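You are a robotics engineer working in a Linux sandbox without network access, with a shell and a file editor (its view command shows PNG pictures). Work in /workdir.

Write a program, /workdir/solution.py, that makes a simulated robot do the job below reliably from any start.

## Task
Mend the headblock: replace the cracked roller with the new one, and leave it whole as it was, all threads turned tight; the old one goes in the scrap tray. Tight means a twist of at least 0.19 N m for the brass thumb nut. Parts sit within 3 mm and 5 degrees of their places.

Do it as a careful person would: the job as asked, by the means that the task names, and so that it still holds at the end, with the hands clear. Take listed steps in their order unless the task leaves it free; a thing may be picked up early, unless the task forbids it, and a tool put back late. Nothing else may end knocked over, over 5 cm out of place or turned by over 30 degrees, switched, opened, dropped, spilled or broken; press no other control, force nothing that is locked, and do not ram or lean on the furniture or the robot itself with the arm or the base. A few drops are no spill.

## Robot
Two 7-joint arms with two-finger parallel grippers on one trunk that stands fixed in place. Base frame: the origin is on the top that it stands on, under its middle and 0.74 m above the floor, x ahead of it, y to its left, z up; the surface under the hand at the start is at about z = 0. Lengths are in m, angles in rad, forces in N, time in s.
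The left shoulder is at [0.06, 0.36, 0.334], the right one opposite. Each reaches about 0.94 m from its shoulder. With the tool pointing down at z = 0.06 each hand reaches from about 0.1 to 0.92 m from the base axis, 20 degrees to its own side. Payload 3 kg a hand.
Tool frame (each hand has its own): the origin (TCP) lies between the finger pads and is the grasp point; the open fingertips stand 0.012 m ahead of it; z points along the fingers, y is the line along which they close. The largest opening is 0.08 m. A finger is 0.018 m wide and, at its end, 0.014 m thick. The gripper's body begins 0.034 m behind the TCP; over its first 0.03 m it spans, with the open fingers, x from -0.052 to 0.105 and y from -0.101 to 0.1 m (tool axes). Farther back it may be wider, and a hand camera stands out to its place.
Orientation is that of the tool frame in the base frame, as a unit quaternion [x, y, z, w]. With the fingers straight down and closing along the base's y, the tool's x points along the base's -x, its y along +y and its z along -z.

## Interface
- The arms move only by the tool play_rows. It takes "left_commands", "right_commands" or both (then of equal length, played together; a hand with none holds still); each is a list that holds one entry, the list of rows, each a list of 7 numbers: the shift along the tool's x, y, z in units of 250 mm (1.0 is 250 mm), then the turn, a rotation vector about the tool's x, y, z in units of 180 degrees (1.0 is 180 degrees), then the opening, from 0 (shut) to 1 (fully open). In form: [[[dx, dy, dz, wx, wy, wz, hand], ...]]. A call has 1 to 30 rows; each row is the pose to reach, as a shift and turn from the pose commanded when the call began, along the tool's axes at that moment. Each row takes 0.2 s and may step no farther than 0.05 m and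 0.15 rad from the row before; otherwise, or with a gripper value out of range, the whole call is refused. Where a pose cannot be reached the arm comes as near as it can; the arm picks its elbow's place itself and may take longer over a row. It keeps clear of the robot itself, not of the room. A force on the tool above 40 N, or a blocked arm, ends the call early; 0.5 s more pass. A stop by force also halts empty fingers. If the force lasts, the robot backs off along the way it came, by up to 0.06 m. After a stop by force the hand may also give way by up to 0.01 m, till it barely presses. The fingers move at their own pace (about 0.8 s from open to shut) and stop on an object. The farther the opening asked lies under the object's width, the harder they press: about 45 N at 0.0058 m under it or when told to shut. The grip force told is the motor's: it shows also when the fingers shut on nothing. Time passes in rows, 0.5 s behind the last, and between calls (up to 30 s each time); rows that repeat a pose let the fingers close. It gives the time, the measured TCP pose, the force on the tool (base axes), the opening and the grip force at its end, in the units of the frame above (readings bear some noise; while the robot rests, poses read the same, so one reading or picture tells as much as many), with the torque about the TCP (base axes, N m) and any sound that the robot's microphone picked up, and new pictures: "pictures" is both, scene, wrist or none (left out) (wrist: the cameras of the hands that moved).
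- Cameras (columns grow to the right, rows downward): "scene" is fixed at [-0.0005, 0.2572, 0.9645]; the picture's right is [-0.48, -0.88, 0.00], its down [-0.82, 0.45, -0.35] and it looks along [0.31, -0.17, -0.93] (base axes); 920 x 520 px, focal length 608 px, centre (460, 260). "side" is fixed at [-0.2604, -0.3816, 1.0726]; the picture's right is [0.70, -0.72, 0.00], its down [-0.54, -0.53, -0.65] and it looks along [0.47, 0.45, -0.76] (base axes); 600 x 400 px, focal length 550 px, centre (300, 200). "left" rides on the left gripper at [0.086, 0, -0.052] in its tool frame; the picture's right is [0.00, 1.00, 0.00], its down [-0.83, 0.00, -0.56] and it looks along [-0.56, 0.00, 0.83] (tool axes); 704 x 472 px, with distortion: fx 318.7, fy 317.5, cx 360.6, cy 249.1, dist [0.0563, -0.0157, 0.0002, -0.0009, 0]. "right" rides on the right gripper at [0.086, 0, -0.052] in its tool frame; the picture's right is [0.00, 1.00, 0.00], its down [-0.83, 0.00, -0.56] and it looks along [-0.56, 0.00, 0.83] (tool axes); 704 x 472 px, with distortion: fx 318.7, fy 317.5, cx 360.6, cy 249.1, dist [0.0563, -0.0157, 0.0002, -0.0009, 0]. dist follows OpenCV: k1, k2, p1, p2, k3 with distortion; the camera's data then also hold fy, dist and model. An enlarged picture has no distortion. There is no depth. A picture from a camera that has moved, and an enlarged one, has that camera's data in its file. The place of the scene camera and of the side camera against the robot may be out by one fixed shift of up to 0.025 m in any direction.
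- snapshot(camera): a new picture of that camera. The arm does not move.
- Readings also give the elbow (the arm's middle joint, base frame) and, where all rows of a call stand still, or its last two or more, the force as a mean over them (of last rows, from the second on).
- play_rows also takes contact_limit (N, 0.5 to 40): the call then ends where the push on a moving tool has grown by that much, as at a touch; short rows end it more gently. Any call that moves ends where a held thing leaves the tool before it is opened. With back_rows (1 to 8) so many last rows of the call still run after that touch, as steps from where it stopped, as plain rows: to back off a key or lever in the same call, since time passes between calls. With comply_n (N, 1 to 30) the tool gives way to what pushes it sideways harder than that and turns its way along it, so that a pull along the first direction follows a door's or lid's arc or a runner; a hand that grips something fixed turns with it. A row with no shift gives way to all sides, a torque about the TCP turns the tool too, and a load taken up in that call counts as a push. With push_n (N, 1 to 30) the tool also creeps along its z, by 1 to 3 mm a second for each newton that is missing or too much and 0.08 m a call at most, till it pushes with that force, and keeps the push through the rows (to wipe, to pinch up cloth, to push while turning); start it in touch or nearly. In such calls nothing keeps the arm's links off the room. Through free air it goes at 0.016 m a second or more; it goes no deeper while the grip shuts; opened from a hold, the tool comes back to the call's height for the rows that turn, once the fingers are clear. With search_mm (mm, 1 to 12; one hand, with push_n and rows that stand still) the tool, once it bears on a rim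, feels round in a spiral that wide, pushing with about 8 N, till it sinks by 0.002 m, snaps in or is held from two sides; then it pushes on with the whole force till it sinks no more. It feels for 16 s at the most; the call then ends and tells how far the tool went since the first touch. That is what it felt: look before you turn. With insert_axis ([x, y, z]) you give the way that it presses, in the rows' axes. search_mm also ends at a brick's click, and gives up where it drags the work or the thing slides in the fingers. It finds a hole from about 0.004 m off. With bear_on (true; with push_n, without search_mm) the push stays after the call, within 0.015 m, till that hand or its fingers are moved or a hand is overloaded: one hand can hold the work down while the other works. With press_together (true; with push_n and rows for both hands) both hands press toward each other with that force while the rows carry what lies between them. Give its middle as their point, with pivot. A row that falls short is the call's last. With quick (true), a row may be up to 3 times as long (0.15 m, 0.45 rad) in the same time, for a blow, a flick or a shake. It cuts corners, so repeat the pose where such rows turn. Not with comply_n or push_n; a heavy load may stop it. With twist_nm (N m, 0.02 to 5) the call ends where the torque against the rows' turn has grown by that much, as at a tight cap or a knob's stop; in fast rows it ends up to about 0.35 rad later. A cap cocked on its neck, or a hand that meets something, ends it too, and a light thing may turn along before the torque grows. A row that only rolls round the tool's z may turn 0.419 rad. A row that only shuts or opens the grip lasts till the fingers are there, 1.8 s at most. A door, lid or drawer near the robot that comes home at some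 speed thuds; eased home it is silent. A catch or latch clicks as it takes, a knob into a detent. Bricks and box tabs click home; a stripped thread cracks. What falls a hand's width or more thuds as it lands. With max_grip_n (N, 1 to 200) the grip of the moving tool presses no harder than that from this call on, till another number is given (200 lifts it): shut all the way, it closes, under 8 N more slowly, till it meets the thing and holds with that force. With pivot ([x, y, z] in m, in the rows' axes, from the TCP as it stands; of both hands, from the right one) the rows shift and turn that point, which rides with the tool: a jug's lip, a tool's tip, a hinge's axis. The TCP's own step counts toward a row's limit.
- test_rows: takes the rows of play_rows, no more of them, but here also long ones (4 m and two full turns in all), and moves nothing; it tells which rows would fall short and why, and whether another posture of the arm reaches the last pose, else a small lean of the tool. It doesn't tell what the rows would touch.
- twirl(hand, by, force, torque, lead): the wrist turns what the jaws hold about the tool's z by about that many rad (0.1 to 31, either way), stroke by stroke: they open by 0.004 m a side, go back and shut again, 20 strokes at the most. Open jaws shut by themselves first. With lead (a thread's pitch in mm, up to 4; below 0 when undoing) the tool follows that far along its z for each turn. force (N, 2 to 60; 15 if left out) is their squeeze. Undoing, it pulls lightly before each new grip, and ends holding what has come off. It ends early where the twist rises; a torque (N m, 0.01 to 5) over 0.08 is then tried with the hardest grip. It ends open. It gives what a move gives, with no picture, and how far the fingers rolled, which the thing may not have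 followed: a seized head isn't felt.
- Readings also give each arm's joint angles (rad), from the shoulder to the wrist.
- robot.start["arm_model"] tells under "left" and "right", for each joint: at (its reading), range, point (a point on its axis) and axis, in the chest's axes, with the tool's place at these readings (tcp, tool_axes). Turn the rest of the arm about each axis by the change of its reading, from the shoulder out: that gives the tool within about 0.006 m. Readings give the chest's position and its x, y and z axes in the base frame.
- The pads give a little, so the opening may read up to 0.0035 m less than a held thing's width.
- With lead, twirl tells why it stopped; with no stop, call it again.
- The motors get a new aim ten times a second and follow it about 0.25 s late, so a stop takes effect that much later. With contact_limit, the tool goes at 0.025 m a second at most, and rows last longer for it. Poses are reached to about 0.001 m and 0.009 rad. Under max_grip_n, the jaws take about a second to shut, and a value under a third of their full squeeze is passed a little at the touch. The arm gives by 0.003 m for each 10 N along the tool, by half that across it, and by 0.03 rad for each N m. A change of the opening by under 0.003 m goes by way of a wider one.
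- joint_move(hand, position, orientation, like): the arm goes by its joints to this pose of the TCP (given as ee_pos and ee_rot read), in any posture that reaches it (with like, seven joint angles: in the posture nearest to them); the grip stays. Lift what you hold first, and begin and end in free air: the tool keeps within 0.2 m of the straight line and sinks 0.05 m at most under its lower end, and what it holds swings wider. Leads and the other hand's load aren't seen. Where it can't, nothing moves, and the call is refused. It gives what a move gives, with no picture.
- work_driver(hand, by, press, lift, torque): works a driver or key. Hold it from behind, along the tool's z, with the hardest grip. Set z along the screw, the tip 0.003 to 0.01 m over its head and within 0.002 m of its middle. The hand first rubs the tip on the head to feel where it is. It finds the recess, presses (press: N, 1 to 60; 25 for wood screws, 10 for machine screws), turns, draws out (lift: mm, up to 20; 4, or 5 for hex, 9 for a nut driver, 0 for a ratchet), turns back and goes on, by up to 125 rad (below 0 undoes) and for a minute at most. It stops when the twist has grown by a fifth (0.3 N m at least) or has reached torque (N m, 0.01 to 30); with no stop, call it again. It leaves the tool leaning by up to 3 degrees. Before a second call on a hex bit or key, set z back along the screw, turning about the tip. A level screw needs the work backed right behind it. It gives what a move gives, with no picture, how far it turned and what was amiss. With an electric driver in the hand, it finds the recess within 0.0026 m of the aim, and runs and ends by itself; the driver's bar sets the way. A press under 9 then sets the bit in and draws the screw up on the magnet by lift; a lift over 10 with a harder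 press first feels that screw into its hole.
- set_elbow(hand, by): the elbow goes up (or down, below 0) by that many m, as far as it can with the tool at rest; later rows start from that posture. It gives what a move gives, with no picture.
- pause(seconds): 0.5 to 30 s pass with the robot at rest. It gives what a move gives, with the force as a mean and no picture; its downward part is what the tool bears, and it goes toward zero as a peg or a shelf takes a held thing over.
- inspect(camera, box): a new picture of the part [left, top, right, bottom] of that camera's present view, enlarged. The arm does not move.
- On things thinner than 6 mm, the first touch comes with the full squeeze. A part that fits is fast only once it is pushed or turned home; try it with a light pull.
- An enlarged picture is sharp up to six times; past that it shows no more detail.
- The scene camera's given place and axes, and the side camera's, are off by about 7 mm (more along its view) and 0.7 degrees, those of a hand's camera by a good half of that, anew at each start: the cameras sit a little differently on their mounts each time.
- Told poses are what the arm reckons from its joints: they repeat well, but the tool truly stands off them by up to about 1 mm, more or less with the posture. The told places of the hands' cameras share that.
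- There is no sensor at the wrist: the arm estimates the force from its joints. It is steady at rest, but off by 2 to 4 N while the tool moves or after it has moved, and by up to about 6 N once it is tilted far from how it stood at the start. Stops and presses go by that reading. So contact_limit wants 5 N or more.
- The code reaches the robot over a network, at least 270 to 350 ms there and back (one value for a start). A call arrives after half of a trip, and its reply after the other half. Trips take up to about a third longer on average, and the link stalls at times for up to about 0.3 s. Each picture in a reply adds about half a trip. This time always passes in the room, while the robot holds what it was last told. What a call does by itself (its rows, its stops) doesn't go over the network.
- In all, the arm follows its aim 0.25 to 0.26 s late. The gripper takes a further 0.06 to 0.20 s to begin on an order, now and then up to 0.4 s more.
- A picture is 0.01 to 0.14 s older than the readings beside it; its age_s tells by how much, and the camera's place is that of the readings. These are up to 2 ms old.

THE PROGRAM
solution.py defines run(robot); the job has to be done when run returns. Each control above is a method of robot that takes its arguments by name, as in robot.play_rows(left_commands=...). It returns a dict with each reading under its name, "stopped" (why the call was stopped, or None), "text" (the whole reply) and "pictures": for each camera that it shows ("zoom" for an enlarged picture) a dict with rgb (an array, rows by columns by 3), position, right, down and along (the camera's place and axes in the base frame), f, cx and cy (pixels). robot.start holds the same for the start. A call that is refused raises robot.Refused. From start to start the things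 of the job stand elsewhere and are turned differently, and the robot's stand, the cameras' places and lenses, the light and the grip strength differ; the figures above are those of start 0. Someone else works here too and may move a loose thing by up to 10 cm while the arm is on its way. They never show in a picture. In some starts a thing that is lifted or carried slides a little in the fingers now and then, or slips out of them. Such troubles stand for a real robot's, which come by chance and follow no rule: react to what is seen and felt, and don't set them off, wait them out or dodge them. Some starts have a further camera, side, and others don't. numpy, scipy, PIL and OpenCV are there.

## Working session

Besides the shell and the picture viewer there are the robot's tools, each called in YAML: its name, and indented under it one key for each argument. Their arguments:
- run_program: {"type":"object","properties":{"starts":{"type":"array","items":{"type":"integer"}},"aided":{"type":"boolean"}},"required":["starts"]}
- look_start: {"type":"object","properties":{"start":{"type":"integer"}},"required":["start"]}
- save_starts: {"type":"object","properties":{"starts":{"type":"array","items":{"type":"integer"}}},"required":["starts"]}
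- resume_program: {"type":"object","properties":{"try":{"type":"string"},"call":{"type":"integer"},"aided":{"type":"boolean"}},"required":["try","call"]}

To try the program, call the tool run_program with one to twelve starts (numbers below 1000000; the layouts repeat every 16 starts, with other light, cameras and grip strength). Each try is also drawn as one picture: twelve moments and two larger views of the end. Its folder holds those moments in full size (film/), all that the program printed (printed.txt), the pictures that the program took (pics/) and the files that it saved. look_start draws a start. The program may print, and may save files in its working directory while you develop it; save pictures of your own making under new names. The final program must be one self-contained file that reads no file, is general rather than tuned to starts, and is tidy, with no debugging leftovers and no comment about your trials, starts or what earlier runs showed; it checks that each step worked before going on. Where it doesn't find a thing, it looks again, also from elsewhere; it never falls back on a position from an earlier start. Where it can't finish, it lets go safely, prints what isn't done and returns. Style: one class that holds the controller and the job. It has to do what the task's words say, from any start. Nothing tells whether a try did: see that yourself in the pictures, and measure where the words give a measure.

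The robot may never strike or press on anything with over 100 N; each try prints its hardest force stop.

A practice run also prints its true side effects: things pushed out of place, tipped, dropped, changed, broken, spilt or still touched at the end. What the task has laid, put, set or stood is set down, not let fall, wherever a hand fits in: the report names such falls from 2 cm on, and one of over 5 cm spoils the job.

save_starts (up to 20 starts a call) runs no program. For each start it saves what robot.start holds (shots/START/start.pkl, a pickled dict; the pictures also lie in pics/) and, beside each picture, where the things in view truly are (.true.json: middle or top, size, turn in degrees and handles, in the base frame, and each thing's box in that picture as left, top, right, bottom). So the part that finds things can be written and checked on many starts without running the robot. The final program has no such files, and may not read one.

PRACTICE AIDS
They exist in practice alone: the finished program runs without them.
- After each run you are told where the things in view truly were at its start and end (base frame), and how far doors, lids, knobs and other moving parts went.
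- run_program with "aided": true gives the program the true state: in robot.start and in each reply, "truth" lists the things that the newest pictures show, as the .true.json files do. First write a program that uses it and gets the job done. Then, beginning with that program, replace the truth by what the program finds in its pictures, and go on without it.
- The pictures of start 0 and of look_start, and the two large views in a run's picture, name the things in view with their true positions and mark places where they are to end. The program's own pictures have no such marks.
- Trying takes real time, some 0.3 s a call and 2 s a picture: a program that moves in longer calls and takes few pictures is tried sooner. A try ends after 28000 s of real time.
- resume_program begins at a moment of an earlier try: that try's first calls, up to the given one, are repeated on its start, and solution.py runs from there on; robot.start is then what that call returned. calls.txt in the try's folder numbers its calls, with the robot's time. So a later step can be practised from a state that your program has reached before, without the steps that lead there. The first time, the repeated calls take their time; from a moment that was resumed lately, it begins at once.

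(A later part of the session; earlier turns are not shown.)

```bash
cd /workdir && sed -n 1,420p dev/d_job.py
```

```text
    # ------------------------------------------------------------ what stands where

    def seat_of(self, part):
        bearing = bearing_of(self.block)
        if part is self.cover:
            bearing = self.cover_bearing + wrapped(bearing - self.cover_bearing, np.pi)
        return placed(carried(self.block, part.seat + part.proud * UP), spun(bearing))

    def pose_of(self, part):
        return self.seat_of(part) if part.seated else part.pose

    def floor_at(self, point):
        trays = ((SCRAP_TRAY, self.scrap_tray), (SPARES_TRAY, self.spares_tray))
        return TRAY_FLOOR * any(pose and over(point, shape, pose) for shape, pose in trays)

    def stands_well(self, part):
        """Whether a loose part stands upright on the table or in a tray."""
        bottom = part.pose.at[2] - part.shape.half[2]
        return tilt_of(part.pose) < 0.12 and abs(bottom - self.floor_at(part.pose.at)) < 0.0035

    def tops(self, *without):
        """Points on the tops of all that the hand has to miss."""
        things = [(BLOCK, self.block), (LEAFLET, self.leaflet), (SCRAP_TRAY, self.scrap_tray), (SPARES_TRAY, self.spares_tray)]
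        things += [(part.shape, self.pose_of(part)) for part in self.parts if self.block and part is not self.held]
        things = [(shape, pose) for shape, pose in things if pose]
        levels = np.cumprod(~self.empty, axis=2).sum(2)
        others = (ROOM[:, :, 0] + 0.015 * levels[..., None] * UP)[levels > 0]
        for shape, pose in things:
            others = others[~over(others, shape, pose, 0.02)]
        skipped = [self.pose_of(part).at for part in without]
        return np.vstack([others] + [carried(pose, shape.tops) for shape, pose in things
                                     if not any(np.array_equal(pose.at, at) for at in skipped)])

    # ------------------------------------------------------------ looking

    def look(self):
        """A view from the working hand. It also brings up to date how a held part sits in the fingers."""
        view = view_of(self.call('snapshot', camera=self.hand)['pictures'][self.hand], self.mounts[self.hand])
        self.shot = getattr(self, 'shot', 0) + 1; self.note('look', self.shot, self.measured().at)  # dev
        self.record()  # dev
        tool = self.measured()
        for side in (-1, 1):
            hide(view, carried(tool, finger_corners(self.reading('gripper_width'), side)))
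        self.check_hold()
        if self.held:
            found = in_fingers(view, self.held.shape, tool, self.grip)
            self.note('grip', self.held.name, 'q %.2f' % found.quality, np.kron(np.eye(2), tool.axes.T) @ gap_between(joined(tool, self.grip), found) * [1e3, 1e3, 1e3, 57, 57, 57], 'w', self.reading('gripper_width'), self.true(self.held, found))  # dev
            if found.quality > 0.45:
                self.grip = within(tool, found)
            hide(view, carried(joined(tool, self.grip), corners_of(self.held.shape)))
        self.empty |= seen_empty(view)
        return view

    def look_down_on(self, point, height, yaw=None, ahead=0.0):
        """A view of the point from about that height, with the camera looking toward yaw if one is given."""
        yaws = np.radians(np.arange(0, 360, 30)) if yaw is None else yaw + np.radians([0, -15, 15, -30, 30])
        wanted = yaw_of(self.aim.axes) if yaw is None else yaw
        choices = [(turn, lift, back) for turn in yaws for lift in (0, 0.04, 0.09) for back in (0, 0.04, 0.08)]
        poses = [[placed(at_height(point, height + lift) + (ahead - back) * heading(turn), pointing_down(turn))]
                 for turn, lift, back in choices]
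        costs = [0.005 * abs(wrapped(turn - wanted)) + 0.1 * (lift + back) for turn, lift, back in choices]
        tops = self.tops()
        self.go(self.plans(poses, costs, tops, FULL_OPENING), tops)
        return self.look()

    def look_around(self, point):
        """Views of the point from two or more sides."""
        views, first = [], yaw_of(self.aim.axes)
        self.openings[self.hand] = FULL_OPENING
        for turn in np.radians([0, 80, -80, 180]):
            if len(views) < 3:
                with suppress(NoWay):
                    views.append(self.look_down_on(point, 0.16, first + turn))
        return views

    def believable(self, found, shape, least):
        """The good sightings, leaving out what is only printed on the leaflet."""
        self.note('sight', [name for name, value in globals().items() if value is shape], *['| %s c%.2f q%.2f t%.0f' % (pose.at, pose.colour, pose.quality, np.degrees(tilt_of(pose))) for pose in found])  # dev
        return [pose for pose in found if pose.merit > least
                and (shape is LEAFLET or not self.leaflet or not over(pose.at, LEAFLET, self.leaflet))]

    def sight(self, views, shape, middle, reach, yaws, least):
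        return self.believable(sightings(views, shape, middle, reach, yaws), shape, least)

    def survey(self, stations=STATIONS):
        """Looks over the whole table from high up."""
        self.openings[self.hand] = FULL_OPENING
        self.shift(at_height(self.aim.at, max(self.aim.at[2], 0.2 if self.leaflet else 0.38)))
        tops, self.views = self.tops(), []
        self.empty[:] = False
        for point, yaw, lean in stations:
            pose = placed(np.multiply(point, (1, self.arm.side, 1)), pointing_down(*np.radians([self.arm.side * yaw, lean])))
            plans = self.plans([[pose]], [0], tops, FULL_OPENING)
            if plans and self.travel(plans[0], tops):
                self.views.append(self.look())
        if not self.views:
            raise Trouble('the camera gets no view of the table')
        self.map_table()

    def map_table(self):
        half_turn = np.radians(np.arange(0, 180, 8))
        for name, shape, yaws, colour in (('leaflet', LEAFLET, np.radians(np.arange(-160, -19, 4)), 0.7),
                                          ('scrap_tray', SCRAP_TRAY, half_turn, 0.65), ('spares_tray', SPARES_TRAY, half_turn, 0.65)):
            found = [pose for pose in self.sight(self.views, shape, TABLE, TABLE_REACH, yaws, 0.15) if pose.colour > colour]
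            if found:
                slid = [joined(found[0], placed((along, 0, 0), np.eye(3))) for along in np.linspace(-0.03, 0.03, 7)]
                poses = [refined(self.views, shape, pose, 0.008, turn=0.03) for pose in slid if shape is LEAFLET]
                setattr(self, name, max(found[:1] + poses, key=lambda pose: pose.quality))

    def block_shape(self):
        if not self.cover.seated:
            return BLOCK
        return closed_block([nut.seat + nut.proud * UP if nut.seated else None for nut in self.nuts])

    def find_block(self, views, reach=0.14):
        """Looks for the headblock around its last place, and either way round if it is open; tells whether it showed."""
        shape, ways = self.block_shape(), [0.0] if self.cover.seated else [0.0, np.pi]
        views = self.apart_from_others(None, views)
        found = max((refined(views, shape, placed(self.block.at, spun(way) @ self.block.axes), 0.003, turn=0.02) for way in ways),
                    key=lambda pose: pose.support)
        if found.quality < 0.8:
            yaws = np.add.outer(ways, bearing_of(self.block) + np.radians(np.arange(-48, 49, 4))).ravel()
            for pose in self.sight(views, shape, self.block.at, reach, yaws, 0.12):
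                if pose.colour > 0.55 and pose.support > 1.1 * found.support:
                    found = pose
        self.note('block', 'q %.2f s %.0f' % (found.quality, found.support), found.at, (found.at - self.block.at) * 1e3, 'turn %.2f' % np.degrees(wrapped(bearing_of(found) - bearing_of(self.block))), self.true(SimpleNamespace(name='headblock'), found))  # dev
        if found.quality < 0.35:
            return False
        if found.axes[:, 0] @ self.block.axes[:, 0] < 0:
            self.nuts.reverse()
            self.nuts[0].seat, self.nuts[1].seat = self.nuts[1].seat, self.nuts[0].seat
        self.block = placed(at_height(found.at, 0), found.axes)
        return True

    def apart_from_others(self, part, views):
        """The views without the other round parts, which could be taken for the part (None: for the headblock)."""
        others = [other for other in self.parts if other.shape.rounds and other is not part and other is not self.held]
        others = [other for other in others if (part and (other.shape is NUT or not self.cover.seated) if other.seated
                                                else other.pose and not other.lost)]
        return [without(view, [carried(self.pose_of(other), corners_of(other.shape)) for other in others]) for view in views]

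    def place_at(self, part, pose):
        """Notes where a part lies; of its two like ends, each stays the one that it was."""
        turn = wrapped(bearing_of(pose) - bearing_of(part.pose)) if part.pose else 0.0
        part.pose = placed(pose.at, pose.axes @ spun(np.pi * (abs(turn) > np.pi / 2)))

    def find_upright(self, part, views, middle, reach):
        """Looks for a part that stands on the table or in a tray; tells whether it showed."""
        shape = part.shape
        views, middle = self.apart_from_others(part, views), at_height(middle, shape.half[2] + TRAY_FLOOR / 2)
        found = self.believable(sightings(views, shape, middle, reach, shape.yaws, TRAY_FLOOR / 2), shape, 0.3)
        if not found:
            return False
        best = min((pose for pose in found if pose.merit > 0.7 * found[0].merit), key=lambda pose: apart(pose.at, middle))
        best = placed(at_height(best.at, self.floor_at(best.at) + shape.half[2]), best.axes)
        self.place_at(part, refined(views, shape, best, 0.003, turn=0.02 * (shape is COVER)))
        return True

    def find_fallen(self, part, views, middle, reach):
        """Looks for a part that may lie anyhow; tells whether it showed."""
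        found = self.believable(tumbled(self.apart_from_others(part, views), part.shape, middle, reach), part.shape, 0.4)
        if found:
            self.place_at(part, found[0])
            if part.shape.rounds and part.shape is not NUT and tilt_of(part.pose) > np.pi / 2:
                part.pose.axes = part.pose.axes @ turned([np.pi, 0, 0])
        return bool(found)

    def measure(self, part, views, span):
        """The part's pose, fitted afresh near its last one."""
        level = part.seated or self.stands_well(part)
        rise = 0.006 if part.seated and part.shape is NUT else 0.001 if level else 0.002
        return refined(views, part.shape, self.pose_of(part), span, rise, 0.015 * (part is self.cover), 0 if level else 0.03)

    def find(self, part, views):
        """Looks for a part around its last place; tells whether it showed."""
        if part.seated:
            return self.find_block(views)
        if self.stands_well(part) and self.find_upright(part, views, part.pose.at, 0.14):
            return True
        return self.measure(part, views, 0.003).quality > 0.45

    def search(self, part):
        """Looks for a part all over the table, from more places if need be."""
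        for stations in (STATIONS, MORE_STATIONS):
            self.survey(stations)
            block_shows = self.find_block(self.views, 0.25)
            if block_shows if part.seated else self.find_upright(part, self.views, TABLE, TABLE_REACH):
                return
            if not part.seated and self.find_fallen(part, self.views, TABLE, TABLE_REACH):
                return
        raise Trouble(f'the {part.name} is not to be seen')

    def calibrate_camera(self):
        """Finds how the camera sits on the hand by looking at the headblock from all sides."""
        shape, views, guesses = self.block_shape(), [], []
        self.mounts[self.hand][:] = 0
        front = wrapped(bearing_of(self.block) + np.pi / 2, np.pi)
        for turn, height, ahead in CALIBRATION_STATIONS:
            with suppress(NoWay):
                view = self.look_down_on(self.block.at, height, front + self.arm.side * np.radians(turn), ahead)
                view, = self.apart_from_others(None, [view])
                yaws = bearing_of(self.block) + np.radians(np.arange(-32, 33, 4))
                found = [pose for rise in (0, -0.012, 0.012)
                         for pose in sightings([view], shape, self.block.at + rise * UP, 0.13, yaws, 0.006)]
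                for pose in sorted(self.believable(found, shape, 0.3), key=lambda pose: -pose.support)[:1]:
                    self.block = placed(at_height(pose.at, 0), pose.axes)
                    views.append(view)
                    guesses.append(pose)
        if len(views) < 4:
            raise NoWay('the camera gets too few views of the headblock')
        block = calibrate(views, shape, guesses)
        qualities = [fit([view], shape, block, np.zeros(6), rounds=1).quality for view in views]
        self.note('MOUNT', np.degrees(self.mounts[self.hand][:3]), self.mounts[self.hand][3:] * 1e3, np.array(qualities), np.array([guess.quality for guess in guesses]), block.at)  # dev
        if any(quality < 0.75 * guess.quality for quality, guess in zip(qualities, guesses)):
            self.mounts[self.hand][:] = 0
            raise Trouble('the views of the headblock disagree')
        self.block = block
        self.calibrated.add(self.hand)

    def prepare(self):
        """Parks the left arm and finds the headblock and the things around it."""
        self.hand = 'left'
        self.park()
        self.hand = 'right'
        for stations in (STATIONS, MORE_STATIONS):
            self.survey(stations)
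            found = self.sight(self.views, self.block_shape(), TABLE, TABLE_REACH, np.radians(np.arange(0, 180, 6)), 0.1)
            self.block = next((pose for pose in found if pose.colour > 0.6), self.block)
            if self.block and self.leaflet:
                break
        if not self.block:
            raise Trouble('the headblock is not to be seen')
        self.calibrate_camera()
        self.cover_bearing = bearing_of(self.block)
        self.map_table()
        if not self.find_upright(self.new_roller, self.views, TABLE, TABLE_REACH):
            self.search(self.new_roller)

    # ------------------------------------------------------------ taking and putting down

    def lower(self, goal, beyond=0.0, step=0.005):
        """Goes down to the goal, or a little beyond, till it touches; tells how far above the goal it ended."""
        self.shift(goal.at - beyond * UP, goal.axes, step, touching=True, contact_limit=6)
        gap = self.measured().at[2] - goal.at[2]
        self.note('lower', 'gap %.1f' % (gap * 1e3), 'off', ((self.measured().at - goal.at)[:2] * 1e3).round(1), self.reading('wrist_force'))  # dev
        return gap

    def grasp_pose(self, part, pose, yaw):
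        """Where the tool holds the part well, with the fingertips short of what the part lies on."""
        half = part.shape.half[2]
        above = half if tilt_of(pose) < 0.5 else 0.004
        return placed(pose.at + max(above + 0.0005, FINGERTIP + 0.002 - depth_of(part.shape, pose.axes)) * UP, pointing_down(yaw))

    def yaws_for(self, part, pose, on_seat):
        """The yaws of the hand at which its fingers fit around the part; the top of a tipped one is to face the camera."""
        if part is self.cover:
            return bearing_of(pose) + np.array([0, np.pi])
        if part.shape is not NUT and on_seat:
            return bearing_of(self.block) + np.radians([55, 62, 70, 235, 242, 250])
        tilt, away = tilt_of(pose), np.arctan2(-pose.axes[1, 2], -pose.axes[0, 2])
        if 0.2 < tilt < np.pi - 0.2:
            either_way = tilt < 0.4 or part.shape is not NUT and tilt > 1.3
            return away + np.radians([0, -8, 8] + [180, 172, 188] * int(either_way))
        return np.radians(np.arange(0, 360, 22.5))

    def approach(self, poses, part, height, strokes=0):
        """Travels to that height over one of the poses. With strokes (1: undoing, -1: doing up) the hand
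        is given the widest swing that there is room for. Returns the pose and that swing."""
        tops, opening = self.tops(*([] if part is self.held else [part])), 2 * part.shape.half[1] + 0.012
        if strokes:
            tops = tops[~over(tops, BLOCK, self.block)]
        ranked = []
        for eighths in (6, 5, 4, 3, 2, 1) if strokes else (0,):
            turns = strokes * np.arange(1, 2 * eighths + 1) * np.pi / 8
            sequences = [[raised(pose, height), raised(pose, 0.03), pose] + [placed(pose.at, spun(turn) @ pose.axes) for turn in turns]
                         for pose in poses]
            costs = [0.001 * abs(wrapped(yaw_of(pose.axes) - yaw_of(self.aim.axes))) + 0.002 * (6 - eighths) for pose in poses]
            plans = self.plans(sequences, costs, tops, opening)
            for plan in plans:
                plan.swing = eighths * np.pi / 4
            ranked = sorted(ranked + plans[:2 if strokes else 6], key=lambda plan: -plan.score)
            if eighths < 2 or len(ranked) > 3 and min(ranked[0].margin, ranked[0].room) > 0.012:
                with suppress(NoWay):
                    plan = self.go(ranked, self.tops())
                    return plan.poses[2], plan.swing
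                ranked = []
        raise NoWay(f'the arm finds no way to the {part.name}')

    def close_in(self, part, strokes):
        """Brings the open hand just over the part, wherever it is now. Returns its pose and the hand's swing there."""
        for _ in range(4):
            planned = self.pose_of(part)
            self.openings[self.hand] = 2 * part.shape.half[1] + (0.011 if part is self.old_roller and part.seated else 0.016)
            grasps = [self.grasp_pose(part, planned, yaw) for yaw in self.yaws_for(part, planned, part.seated)]
            grasp, swing = self.approach(grasps, part, 0.12, strokes)
            views = [self.look()]
            if not self.find(part, views):
                self.search(part)
                continue
            pose = self.pose_of(part)
            turn = wrapped(bearing_of(pose) - bearing_of(planned)) * (part.seated or part is self.cover)
            if apart(pose.at, planned.at) > 0.012 or abs(turn) > 0.15:
                continue
            hover = raised(self.grasp_pose(part, pose, yaw_of(grasp.axes) + turn), 0.04)
            self.shift(hover.at, hover.axes)
            views.append(self.look())
            found = self.measure(part, views, 0.002)
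            self.note('fetch', part.name, 'q %.2f' % found.quality, found.at, (found.at - pose.at) * 1e3, self.true(part, found))  # dev
            if fit(views[1:], part.shape, found, np.zeros(6), rounds=1).quality > 0.35 and found.quality > 0.45:
                return found, swing
        part.pose, part.seated, part.lost = self.pose_of(part), False, True
        raise Trouble(f'the {part.name} is not where it seemed to be')

    def fetch(self, part, strokes=0):
        """Finds the part and shuts the fingers on it. Returns the swing that the hand has there."""
        found, swing = self.close_in(part, strokes)
        yaw = yaw_of(self.aim.axes)
        if part is self.cover:
            yaw += wrapped(bearing_of(found) - yaw, np.pi)
        grasp = self.grasp_pose(part, found, yaw)
        self.shift(grasp.at + 0.022 * UP, grasp.axes)
        if self.lower(grasp) > 0.0018 and self.lower(grasp) > 0.0018:
            raise Trouble(f'the fingers meet something beside the {part.name}')
        self.shut_jaws(HARD_GRIP if strokes > 0 else FIRM_GRIP)
        if not part.shape.widths[0] < self.reading('gripper_width') < part.shape.widths[1]:
            raise Trouble(f'the fingers missed the {part.name}')
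        tipped = np.arctan2(found.axes[:, 2] @ heading(yaw), found.axes[2, 2])
        other_end = part is self.cover and abs(wrapped(bearing_of(found) - yaw)) > np.pi / 2
        part.pose = placed(found.at, spun(yaw) @ turned([0, tipped, 0]) @ spun(np.pi * other_end))
        self.held, self.grip = part, within(placed(self.measured().at, grasp.axes), part.pose)
        self.grip.at[1] = 0.0
        return swing

    def lift(self):
        """Takes the held part up, slowly and feeling, as it may be on a pin."""
        part, start = self.held, self.aim.at
        was_seated, part.seated = part.seated, False
        if not any(self.shift(start + 0.028 * UP, step=0.005, touching=True, contact_limit=9) for _ in range(2)):
            self.lower(placed(start, self.aim.axes))
            self.release()
            part.seated = was_seated
            raise Trouble(f'the {part.name} sticks')

    def tool_for(self, pose):
        """The pose of the tool that brings the held part to the given one."""
        axes = pose.axes @ self.grip.axes.T
        return placed(pose.at - axes @ self.grip.at, axes)

    def resting(self, point, yaw, lean):
        """The pose of the tool at which the held part touches down on the point, as upright as the hand can lean it."""
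        shape, top = self.held.shape, self.grip.axes[:, 2]
        righting = wrapped(np.arctan2(top[0], -top[2]) - 0.35, 2 * np.pi if shape is NUT else np.pi) + 0.35
        axes = pointing_down(yaw, np.clip(righting + lean, -0.3, 0.75)) @ self.grip.axes
        tool = self.tool_for(placed(point + depth_of(shape, axes) * UP, axes))
        tips = carried(tool, [(x, 0, FINGERTIP) for x in (-0.009, 0.009)])
        return raised(tool, max(point[2] + 0.0005 - tips[:, 2].min(), 0))

    def release(self, by=0.012):
        part, self.held = self.held, None
        pose = joined(self.measured(), self.grip)
        part.pose, part.lost = placed(pose.at, spun(bearing_of(pose))), tilt_of(pose) > 0.5
        self.open_jaws(2 * part.shape.half[1] + by)

    def free_places(self, shape):
        """Bare places near the headblock with room for the hand: (point, yaw, cost). The best one is kept for the cover."""
        feet = [disc(0.1, 0.1, *arm.points[0, :2]) for arm in self.arms.values()] + [disc(0.07, 0.1)]
        tops = np.vstack([self.tops()] + feet)
        if self.cover.seated and shape is not COVER:
            for point, yaw, _ in sorted(self.free_places(COVER), key=lambda place: place[2])[:1]:
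                tops = np.vstack([tops, carried(placed(point, spun(yaw)), slab(0.094, 0.045, 0.01))])
        things, tall_things = cKDTree(tops[:, :2]), cKDTree(tops[tops[:, 2] > 0.035, :2])
        points = ROOM[10:54:2, 16:96:2, 0].reshape(-1, 3)
        shoulders = [apart(points, self.arms[hand].points[0]) for hand in (self.hand, OTHER[self.hand])]
        awkward = 0.03 * apart(points, self.block.at) + (0.2, 0.02) @ np.maximum(ROOM_TO_GRASP - np.array(shoulders), 0)
        spine = [(share * (shape.half[0] - shape.half[1]), 0, 0) for share in np.linspace(-1, 1, 7)]
        spine += [(0, side * 0.02, 0) for side in (-1, 1)]
        body = [(0, -0.06, 0), (0, 0, 0), (0, 0.06, 0), (-0.06, 0, 0)]
        places = []
        for yaw in np.radians(np.arange(0, 360, 30)):
            room, hand_room = (tree.query((points[:, None] + offsets @ spun(yaw).T)[..., :2])[0].min(1) - radius
                               for tree, offsets, radius in ((things, spine, shape.half[1]), (tall_things, body, 0.055)))
            costs = awkward + 0.5 * np.maximum(0.03 - room, 0) + 0.5 * np.maximum(0.02 - hand_room, 0)
            costs[room < 0.008] = np.inf
            for _ in range(8):
                best = costs.argmin()
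                if np.isfinite(costs[best]):
                    places.append((points[best], yaw, costs[best]))
                costs[apart(points, points[best]) < 0.05] = np.inf
        return places

    def put_down(self, places, costs, shade):
        """Sets the held part down at the best of the places (point, yaw, lean), if the ground there shows that shade.
        Tells whether it did; a place that is not free is noted as taken."""
        shape, tops = self.held.shape, self.tops()
        rests = [self.resting(*place) for place in places]
        costs = [cost + 0.001 * abs(wrapped(place[1] - yaw_of(self.aim.axes))) for place, cost in zip(places, costs)]
        plans = self.plans([[raised(rest, 0.04), raised(rest, 0.004)] for rest in rests], costs, tops, 2 * shape.half[1] + 0.012)
        place = places[self.go(plans, tops).index]
        spot = placed(place[0], spun(place[1]))
        ground = carried(spot, slab(shape.half[0] + 0.004, shape.half[1] + 0.004, 0))
        for _ in range(3 if shows(self.look(), ground, shade) else 0):
            rest = self.resting(*place)
            self.shift(rest.at + 0.016 * UP, rest.axes)
            if self.lower(rest, 0.004, 0.003) < 0.003:
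                self.release()
                self.shift(self.aim.at + 0.05 * UP)
                return True
            self.look()
        self.shift(at_height(self.aim.at, self.resting(*place).at[2] + 0.04))
        self.empty[over(ROOM[:, :, 0], shape, spot, 0.01), :2] = False
        return False

    def set_aside(self):
        part = self.held
        for _ in range(4):
            places = self.free_places(part.shape)
            if places and self.put_down([(point, yaw, 0.0) for point, yaw, _ in places], [cost for _, _, cost in places], 'table'):
                return
        raise Trouble(f'there is no room for the {part.name}')
```

```bash
cd /workdir && sed -n 421,900p dev/d_job.py; cat dev/e_dev.py dev/f_run.py dev/xb.py dev/x2.py; cat dev/xp
```

```text
    def recover(self, part):
        """Finds a part that was lost. Unless it has come to rest in its place, it is stood upright on the table."""
        for _ in range(5):
            views = self.look_around(part.pose.at)
            if not self.find_fallen(part, views, part.pose.at, 0.15):
                self.search(part)
                continue
            part.lost = False
            off = part.pose.at - carried(self.block, part.seat)
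            self.note('fallen', part.name, part.pose.at, 'tilt %.0f' % np.degrees(tilt_of(part.pose)), self.true(part, part.pose))  # dev
            if np.hypot(*off[:2]) < 0.004 and off[2] < 0.0028 + THREAD * (part.shape is NUT) and tilt_of(part.pose) < 0.1:
                part.seated, part.proud = True, np.clip(off[2], 0, THREAD) * (part.shape is NUT)
                return
            if self.stands_well(part) or part is self.old_roller and self.in_scrap_tray():
                return
            self.choose_hand((part.pose.at, ROOM_TO_GRASP))
            self.fetch(part)
            self.lift()
            self.set_aside()
            if not part.lost:
                return
        raise Trouble(f'the {part.name} does not stand upright')

    # ------------------------------------------------------------ threads

    def roll(self, turn, rise, **limits):
        """Turns the hand slowly about its own axis, anticlockwise from above; tells whether it got all the way."""
        count = int(np.ceil(abs(turn) / 0.16))
        poses = [joined(self.aim, placed([0, 0, -share * rise], spun(-share * turn))) for share in np.arange(1, count + 1) / count]
        whole = self.play(poses, touching=True, **limits)
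        if 'force' in (self.state['stopped'] or ''):
            raise Trouble('the arm met something')
        return whole

    def regrip(self, turn, axis):
        """Lets go of the nut, turns the hand by that much about the stud's axis and takes the nut again."""
        nut, count = self.held, int(np.ceil(abs(turn) / 0.3))
        start = self.grasp_pose(nut, placed(at_height(axis, NUT_SEAT + nut.proud), np.eye(3)), yaw_of(self.aim.axes))
        poses = [placed(start.at, spun(share * turn) @ start.axes) for share in np.arange(count + 1) / count]
        self.play([self.aim] + poses + [poses[-1]] * 2, [0.037] * (count + 3) + [0.0], touching=True)
        self.note('regrip', self.reading('gripper_width'), self.measured().at, self.reading('wrist_force'), self.reading('wrist_torque')[2])  # dev
        if not NUT.widths[0] < self.reading('gripper_width') < NUT.widths[1]:
            raise Trouble('the fingers lost the nut')

    def proud_of(self, nut):
        """How far the nut in the fingers stands above its seat: as reckoned, unless it is plainly seen otherwise."""
        seen = joined(self.measured(), self.grip).at[2] - NUT_SEAT
        self.note('proud', seen * 1e3, nut.proud * 1e3)  # dev
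        return nut.proud if abs(seen - nut.proud) < 0.0025 else seen

    def comes_away(self, nut):
        """Raises the nut a little, if it looks undone, and tells whether the cover stays behind."""
        start, cover = self.aim, self.measure(self.cover, [self.look()], 0.002)
        if self.proud_of(nut) < THREAD:
            return False
        self.shut_jaws(FIRM_GRIP)
        risen = self.shift(start.at + 0.005 * UP, step=0.003, touching=True, contact_limit=9)
        stayed = fit([self.look()], COVER, cover, [0.0005] * 3 + [0] * 3)
        self.note('away', risen, 'q %.2f -> %.2f' % (cover.quality, stayed.quality), (stayed.at - cover.at) * 1e3, self.reading('wrist_force'))  # dev
        if risen and stayed.quality > 0.6 * cover.quality and stayed.at[2] < cover.at[2] + 0.0015:
            return True
        self.shift(start.at, step=0.003, touching=True)
        return False

    def unscrew(self, nut):
        """Undoes the nut, stroke by stroke, and ends holding it just over its thread. While a nut
        runs free it is held lightly, so that the arm isn't tied stiffly to the headblock."""
        swing = self.fetch(nut, strokes=1)
        axis, undone, rise = self.aim.at, self.proud_of(nut), PITCH * swing / (2 * np.pi)
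        for _ in range(int(3 * THREAD / rise)):
            self.shut_jaws(HARD_GRIP if undone < 0.0005 else LIGHT_GRIP)
            if not self.roll(swing, np.clip(THREAD - undone, 0, rise)):
                raise Trouble('the nut does not turn')
            undone += rise
            nut.proud = np.clip(undone, 0, THREAD)
            if undone > THREAD + 0.0009:
                if self.comes_away(nut):
                    return
                undone = nut.proud = np.clip(self.proud_of(nut), 0, THREAD - 0.0005)
            self.regrip(-swing, axis)
        raise Trouble('the nut does not come off')

    def screw_tight(self, nut):
        """Turns the nut down until it is tight: the twist stays high, or the nut's corners force the jaws apart."""
        swing = self.fetch(nut, strokes=-1)
        axis, height, left = self.aim.at, self.proud_of(nut), swing
        if height > THREAD + 0.003:
            nut.seated, nut.proud = False, THREAD
            raise Trouble('the nut is not on its thread')
        idle, twists, narrowest = [self.reading('wrist_torque')[2]], None, self.reading('gripper_width')
        while height > -0.003:
            nut.proud = np.clip(height, 0, THREAD)
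            if left < 0.04:
                self.regrip(swing, axis)
                idle.append(self.reading('wrist_torque')[2])
                left = swing
            before, feeling = yaw_of(self.aim.axes), twists is not None
            self.shut_jaws(FIRM_GRIP if feeling or height < 0.001 else LIGHT_GRIP)
            turn = min(left, 0.06) if feeling else left
            drop = min(nut.proud, PITCH * turn / (2 * np.pi))
            whole = self.roll(-turn, -drop, **({} if feeling else {'twist_nm': 0.26}))
            if not whole:
                turn = np.clip((before - yaw_of(self.aim.axes) + 0.1) % (2 * np.pi) - 0.1, 0, turn)
            left, height = left - turn, height - PITCH * turn / (2 * np.pi)
            twist, width = self.reading('wrist_torque')[2] - np.median(idle), self.reading('gripper_width')
            self.note('turn', whole, 'h %.2f' % (height * 1e3), 'twist %.2f' % twist, 'base %.2f' % np.median(idle), feeling, width, self.reading('wrist_force'), [(t['centre'][2], t['yaw']) for t in self.state.get('truth', []) if 'nut' in t['name']])  # dev
            narrowest = min(narrowest, width)
            if feeling or not whole or twist > 0.26:
                twists = (twists or []) + [twist]
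                if len(twists) > 2 and np.mean(twists[-3:]) > (0.2 if width > narrowest + 0.0007 else 0.33):
                    nut.proud = 0.0
                    return
                if len(twists) > 5 and np.mean(twists[-6:]) < 0.08:
                    twists = None
        raise Trouble('the nut does not get tight')

    # ------------------------------------------------------------ putting parts on their pins

    def look_beside_cover(self):
        """A view of the open headblock past the cover in the hand."""
        tool = self.tool_for(self.seat_of(self.cover))
        poses = [[placed(at_height(tool.at, height) + aside * tool.axes[:, 1], tool.axes)]
                 for aside in (-0.1, 0.1) for height in (0.12, 0.15)]
        tops = self.tops()
        self.go(self.plans(poses, [0, 0.003] * 2, tops, 0.05), tops)
        return self.look()

    def hover_over_seat(self, part):
        """Brings the held part over its seat. Returns the pose that it is to have there, measured afresh."""
        for _ in range(4):
            views = [self.look_beside_cover()] if part is self.cover else []
            if views and not self.find_block(views):
                break
            planned, seat = self.block, self.seat_of(part)
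            yaws = [bearing_of(seat)] if part is self.cover else self.yaws_for(part, seat, True)
            tool, _ = self.approach([self.tool_for(placed(seat.at, spun(yaw))) for yaw in yaws], part, 0.05)
            yaw = bearing_of(joined(tool, self.grip))
            views.append(self.look())
            if not self.find_block(views, 0.003 if part is self.cover else 0.14):
                break
            turn = wrapped(bearing_of(self.block) - bearing_of(planned))
            if apart(self.block.at, planned.at) > 0.008 or abs(turn) > 0.1:
                continue
            seat = self.seat_of(part)
            if part.shape is not NUT:
                return seat if part is self.cover else placed(seat.at, spun(yaw + turn))
            stud = refined(views, STUD, placed(at_height(seat.at, 0), np.eye(3)), 0.0015)
            self.note('stud', 'q %.2f' % stud.quality, stud.at, (stud.at - seat.at)[:2] * 1e3)  # dev
            return placed(at_height(stud.at if stud.quality > 0.4 else seat.at, seat.at[2]), spun(yaw))
        raise Trouble(f'the seat of the {part.name} does not show')

    def mount_part(self, part):
        """Lowers the held part over its pin or pins, feeling round for them if it catches, and lets go of it there."""
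        def gap():
            return joined(self.measured(), self.grip).at[2] - seat.at[2]

        pin = {NUT_SEAT: 0.0065, COVER_SEAT: 0.016, ROLLER_SEAT: 0.026}[part.seat[2]]
        for _ in range(3):
            seat = self.hover_over_seat(part)
            goal = self.tool_for(seat)
            self.shift(goal.at + (pin + 0.01) * UP, goal.axes)
            if self.lower(goal, 0.004, 0.003) > 0.002:
                self.look()
                if 0.002 < gap() < pin + 0.004:
                    self.play([self.aim] * 2, touching=True, push_n=6, search_mm=4)
                    self.aims[self.hand] = self.measured()
                    self.look()
                    self.note('felt', 'gap %.1f' % (gap() * 1e3), (self.measured().at - goal.at) * 1e3)  # dev
            if abs(gap()) < 0.0032:
                self.record()  # dev
                self.release(0.008)
                part.seated = True
                return
            self.shift(at_height(self.aim.at, goal.at[2] + pin + 0.015), step=0.008, touching=True)
        raise Trouble(f'the {part.name} does not go on')

    def check_seated(self, part):
        """Backs away from the part and makes sure by eye that it sits on its seat."""
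        views = []
        for rise in (0.04, 0.08):
            self.shift(self.aim.at + rise * UP)
            views.append(self.look())
        seat = self.seat_of(part)
        found = refined(views, part.shape, seat, 0.002, 0.003, 0.01 * (part is self.cover), 0.02)
        self.note('seated', part.name, 'q %.2f' % found.quality, (found.at - seat.at) * 1e3, 'tilt %.1f' % np.degrees(tilt_of(found)), self.true(part, found))  # dev
        if found.quality < 0.4 or abs(found.at[2] - seat.at[2]) > 0.0028:
            part.pose, part.seated, part.lost = seat, False, True
            raise Trouble(f'the {part.name} does not sit right')

    # ------------------------------------------------------------ the steps of the job

    def seat_place(self, part):
        return self.seat_of(part).at, ROOM_TO_TURN if part.shape is NUT else ROOM_TO_GRASP

    def choose_hand(self, *places):
        """Goes on with the arm that lies better for the places."""
        if self.ease(OTHER[self.hand], places) > self.ease(self.hand, places):
            self.change_hands()
        if self.hand not in self.calibrated:
            self.calibrate_camera()

    def take_off(self, part):
        if part.seated:
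            self.choose_hand(self.seat_place(part))
            self.unscrew(part) if part.shape is NUT else self.fetch(part)
            self.lift()
            self.set_aside()

    def find_open_block(self):
        if not self.find_block([self.look_down_on(self.block.at, 0.18)]):
            self.search(self.old_roller)

    def find_scrap_tray(self):
        """Finds the scrap tray; returns a view of it from above."""
        for stations in (None,) if self.held else (None, STATIONS, MORE_STATIONS):
            if stations:
                self.survey(stations)
            if self.scrap_tray:
                view = self.look_down_on(self.scrap_tray.at, 0.18)
                found = self.sight([view], SCRAP_TRAY, self.scrap_tray.at, 0.14, np.radians(np.arange(0, 180, 8)), 0.2)
                if found and found[0].colour > 0.5:
                    unmoved = refined([view], SCRAP_TRAY, self.scrap_tray, 0.003, turn=0.02)
                    self.scrap_tray = max(found[0], unmoved, key=lambda pose: pose.support)
                    return view
        raise Trouble('the scrap tray is not to be seen')

    def in_scrap_tray(self):
        pose = self.old_roller.pose
        return self.scrap_tray and over(pose.at, SCRAP_TRAY, self.scrap_tray, -0.008) and pose.at[2] < 0.026

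    def is_scrapped(self):
        """Looks into the scrap tray; tells whether the cracked roller lies in it."""
        roller, views = self.old_roller, [self.find_scrap_tray()]
        if roller.seated:
            return False
        found = self.find_upright(roller, views, self.scrap_tray.at, 0.06) or self.find_fallen(roller, views, self.scrap_tray.at, 0.06)
        return found and self.in_scrap_tray()

    def scrap_old_roller(self):
        if self.is_scrapped():
            return
        self.choose_hand((self.pose_of(self.old_roller).at, ROOM_TO_GRASP), (self.scrap_tray.at, ROOM_TO_LEAN))
        self.fetch(self.old_roller)
        self.lift()
        spots = np.array([(x, y, TRAY_FLOOR) for x, y in ((0, 0), (-0.02, 0), (0.02, 0), (0, -0.015), (0, 0.015))])
        for _ in range(3):
            places = [(spot, yaw, lean) for spot in carried(self.scrap_tray, spots)
                      for yaw in np.radians(np.arange(0, 360, 30)) for lean in (0, 0.2, 0.4)]
            costs = [0.1 * apart(spot, self.scrap_tray.at) + 0.02 * lean for spot, _, lean in places]
            if self.put_down(places, costs, 'red'):
                break
            self.find_scrap_tray()
        if self.held or not self.is_scrapped():
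            raise Trouble('the cracked roller is not in the scrap tray')

    def put_on(self, part):
        if not part.seated:
            self.choose_hand((part.pose.at, ROOM_TO_GRASP), self.seat_place(part))
            self.fetch(part)
            self.lift()
            self.mount_part(part)
            if part.shape is not NUT:
                self.check_seated(part)

    def do_up(self, nut):
        self.put_on(nut)
        self.choose_hand(self.seat_place(nut))
        self.screw_tight(nut)
        self.release()
        self.check_seated(nut)

    def let_go(self):
        """Sets down what the hand carries and gets the hand clear."""
        with suppress(Trouble):
            if self.held and not self.held.seated:
                self.shift(self.aim.at + 0.03 * UP, step=0.005, contact_limit=9)
                self.set_aside()
        with suppress(Trouble):
            if part := self.held:
                if not part.seated:
                    self.lower(placed(at_height(self.aim.at, FINGERTIP), self.aim.axes))
                self.release()
                part.lost = not part.seated
        for _ in range(3):
            if self.reading('finger_force') > 5 and self.reading('gripper_width') > 0.003:
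                with suppress(Trouble):
                    self.open_jaws(self.reading('gripper_width') + 0.01)
        with suppress(Trouble):
            self.shift(at_height(self.aim.at, max(self.aim.at[2], 0.16)))

    def attempt(self, name, step, *arguments):
        """Does a step. After a trouble it looks over the table again and starts afresh. Tells whether it got done."""
        for troubles in range(8):
            try:
                self.note('STEP', name)  # dev
                if troubles and step != self.prepare:
                    self.survey()
                    self.find_block(self.views, 0.25)
                for part in self.parts:
                    if part.lost:
                        self.recover(part)
                step(*arguments)
                self.shunned = None
                return True
            except Trouble as trouble:
                print(f'{name}: {trouble}.')
                self.note('TROUBLE', trouble)  # dev
                self.shunned = self.hand if isinstance(trouble, NoWay) else None
                self.let_go()
        return False

    def mend(self):
        steps = [('find the headblock', self.prepare),
                 ('take off the first nut', self.take_off, self.nuts[0]),
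                 ('take off the second nut', self.take_off, self.nuts[1]),
                 ('take off the cover', self.take_off, self.cover),
                 ('look into the headblock', self.find_open_block),
                 ('put the cracked roller in the scrap tray', self.scrap_old_roller),
                 ('put the new roller on', self.put_on, self.new_roller),
                 ('put the cover on', self.put_on, self.cover),
                 ('do up the first nut', self.do_up, self.nuts[0]),
                 ('do up the second nut', self.do_up, self.nuts[1]),
                 ('see that the cracked roller is still in the tray', self.scrap_old_roller)]
        while steps and self.attempt(*steps[0]):
            steps.pop(0)
        self.let_go()
        print('Not done: ' + '; '.join(step[0] for step in steps) if steps else 'The headblock is mended.')

    def note(self, *what):  # dev
        np.set_printoptions(precision=4, suppress=True, linewidth=200)  # dev
        with open('log.txt', 'a') as log:  # dev
            print('%.1f' % self.state['time_s'], *what, file=log)  # dev

    def record(self):  # dev
        import pickle  # dev
        keep = {key: value for key, value in self.__dict__.items() if key not in ('robot', 'views', 'state', 'arms')}  # dev
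        keep['empty'] = np.packbits(self.empty)  # dev
        keep['state'] = {key: value for key, value in self.state.items() if key not in ('pictures', 'arm_model', 'text')}  # dev
        with open('states.pkl', 'ab') as out:  # dev
            pickle.dump(keep, out)  # dev

    def true(self, part, pose):  # dev
        things = [thing for thing in self.state.get('truth', []) if thing['name'].endswith(part.name) and 'centre' in thing]  # dev
        return 'true off %s' % (1e3 * min((pose.at - thing['centre'] for thing in things), key=np.linalg.norm)).round(1) if things else ''  # dev


def run(robot):
    HeadblockMender(robot).mend()

def bare(robot,layout,hand='right',opening=0.0):
    import pickle
    m=HeadblockMender.__new__(HeadblockMender)
    st=pickle.load(open(f'/workdir/shots/{layout}/start.pkl','rb'))
    m.robot=robot; m.state=robot.start; m.hand=hand
    m.arms={h:read_arm(st,h) for h in SIDE}
    m.aims={h:m.measured(h) for h in SIDE}; m.openings={h:opening for h in SIDE}; m.held=None; m.doubt={h:1 for h in SIDE}
    np.set_printoptions(precision=2,suppress=True,linewidth=200)
    return m

def restore(robot,run,n):
    """the controller as it was at look n of a dev run (resume at the n-th snapshot call)"""
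    import pickle
    S=[]
    with open(f'/workdir/runs/{run}/states.pkl','rb') as f:
        with suppress(EOFError):
            while True: S.append(pickle.load(f))
    st=[s for s in S if s['shot']==n][0]
    m=HeadblockMender.__new__(HeadblockMender); m.squeeze=None; m.__dict__.update(st); m.robot=robot; m.views=[]
    m.empty=np.unpackbits(st['empty'])[:ROOM[...,0].size].reshape(ROOM.shape[:3]).astype(bool)
    start=pickle.load(open(f'/workdir/shots/{int(run.split("start")[1])%16}/start.pkl','rb'))
    m.arms={h:read_arm(start,h) for h in SIDE}
    for p in m.parts: p.shape={'nut':NUT,'cover':COVER,'cracked roller':OLD_ROLLER,'new roller':NEW_ROLLER}[p.name]
    np.set_printoptions(precision=3,suppress=True,linewidth=200)
    return m

def drop_test(m,part,cases):
    """cases: (tag, function giving the point, lean)"""
    for tag,where,yaw,lean in cases:
        t0=m.state['time_s']; m.note('CASE',tag)
        def carry():
            m.choose_hand((m.pose_of(part).at,ROOM_TO_GRASP)); m.fetch(part); m.lift()
            point=where(); tops=m.tops()
            yaws=np.radians(np.arange(0,360,45)) if yaw is None else bearing_of(m.block)+yaw+np.array([0,np.pi])
            poses=[[placed(point-pointing_down(y,lean)@m.grip.at,pointing_down(y,lean))] for y in yaws]
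            m.go(m.plans(poses,[0.001*abs(wrapped(y-yaw_of(m.aim.axes))) for y in yaws],tops,0.05),tops)
            with suppress(Trouble):
                w=float(m.reading('gripper_width'))+0.005
                m.play([m.aim]*6,[w]*4+[0.0]*2,touching=True)
                m.play([m.aim]*2,[0.0]*2,touching=True)
            m.let_go()
        if not m.attempt('carry',carry): break
        t1=m.state['time_s']
        m.survey(); m.find_block(m.views,0.25)
        ok=m.attempt('recover',lambda:None)
        m.look()
        print(tag,'OK' if ok else 'FAILED','%.0f+%.0f s'%(t1-t0,m.state['time_s']-t1),'seated' if part.seated else part.pose.at,m.true(part,m.pose_of(part)),flush=True)
        if not ok: break
def run(robot):
    m=restore(robot,'031_start124',29); p=m.new_roller
    B=lambda *x: (lambda: carried(m.block,np.array(x)))
    drop_test(m,p,[('side',lambda:np.array([0.36,0.24,0.05]),None,0.95),('heads',B(-0.03,0.0,0.08),None,0),('spindle',B(0.044,-0.016,0.075),None,0),
        ('post',B(0.07,0.006,0.095),None,0),('edge',B(0.02,-0.056,0.08),None,0),('between',B(0.012,-0.02,0.08),None,0),
        ('rim',lambda:carried(m.spares_tray,np.array([0.069,0,0.07])),None,0)])
#!/bin/bash
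cd /workdir; python3 dev/build.py >/dev/null; cat solution.py dev/xb.py dev/x2.py > tmp/s.py; cp tmp/s.py solution.py
```

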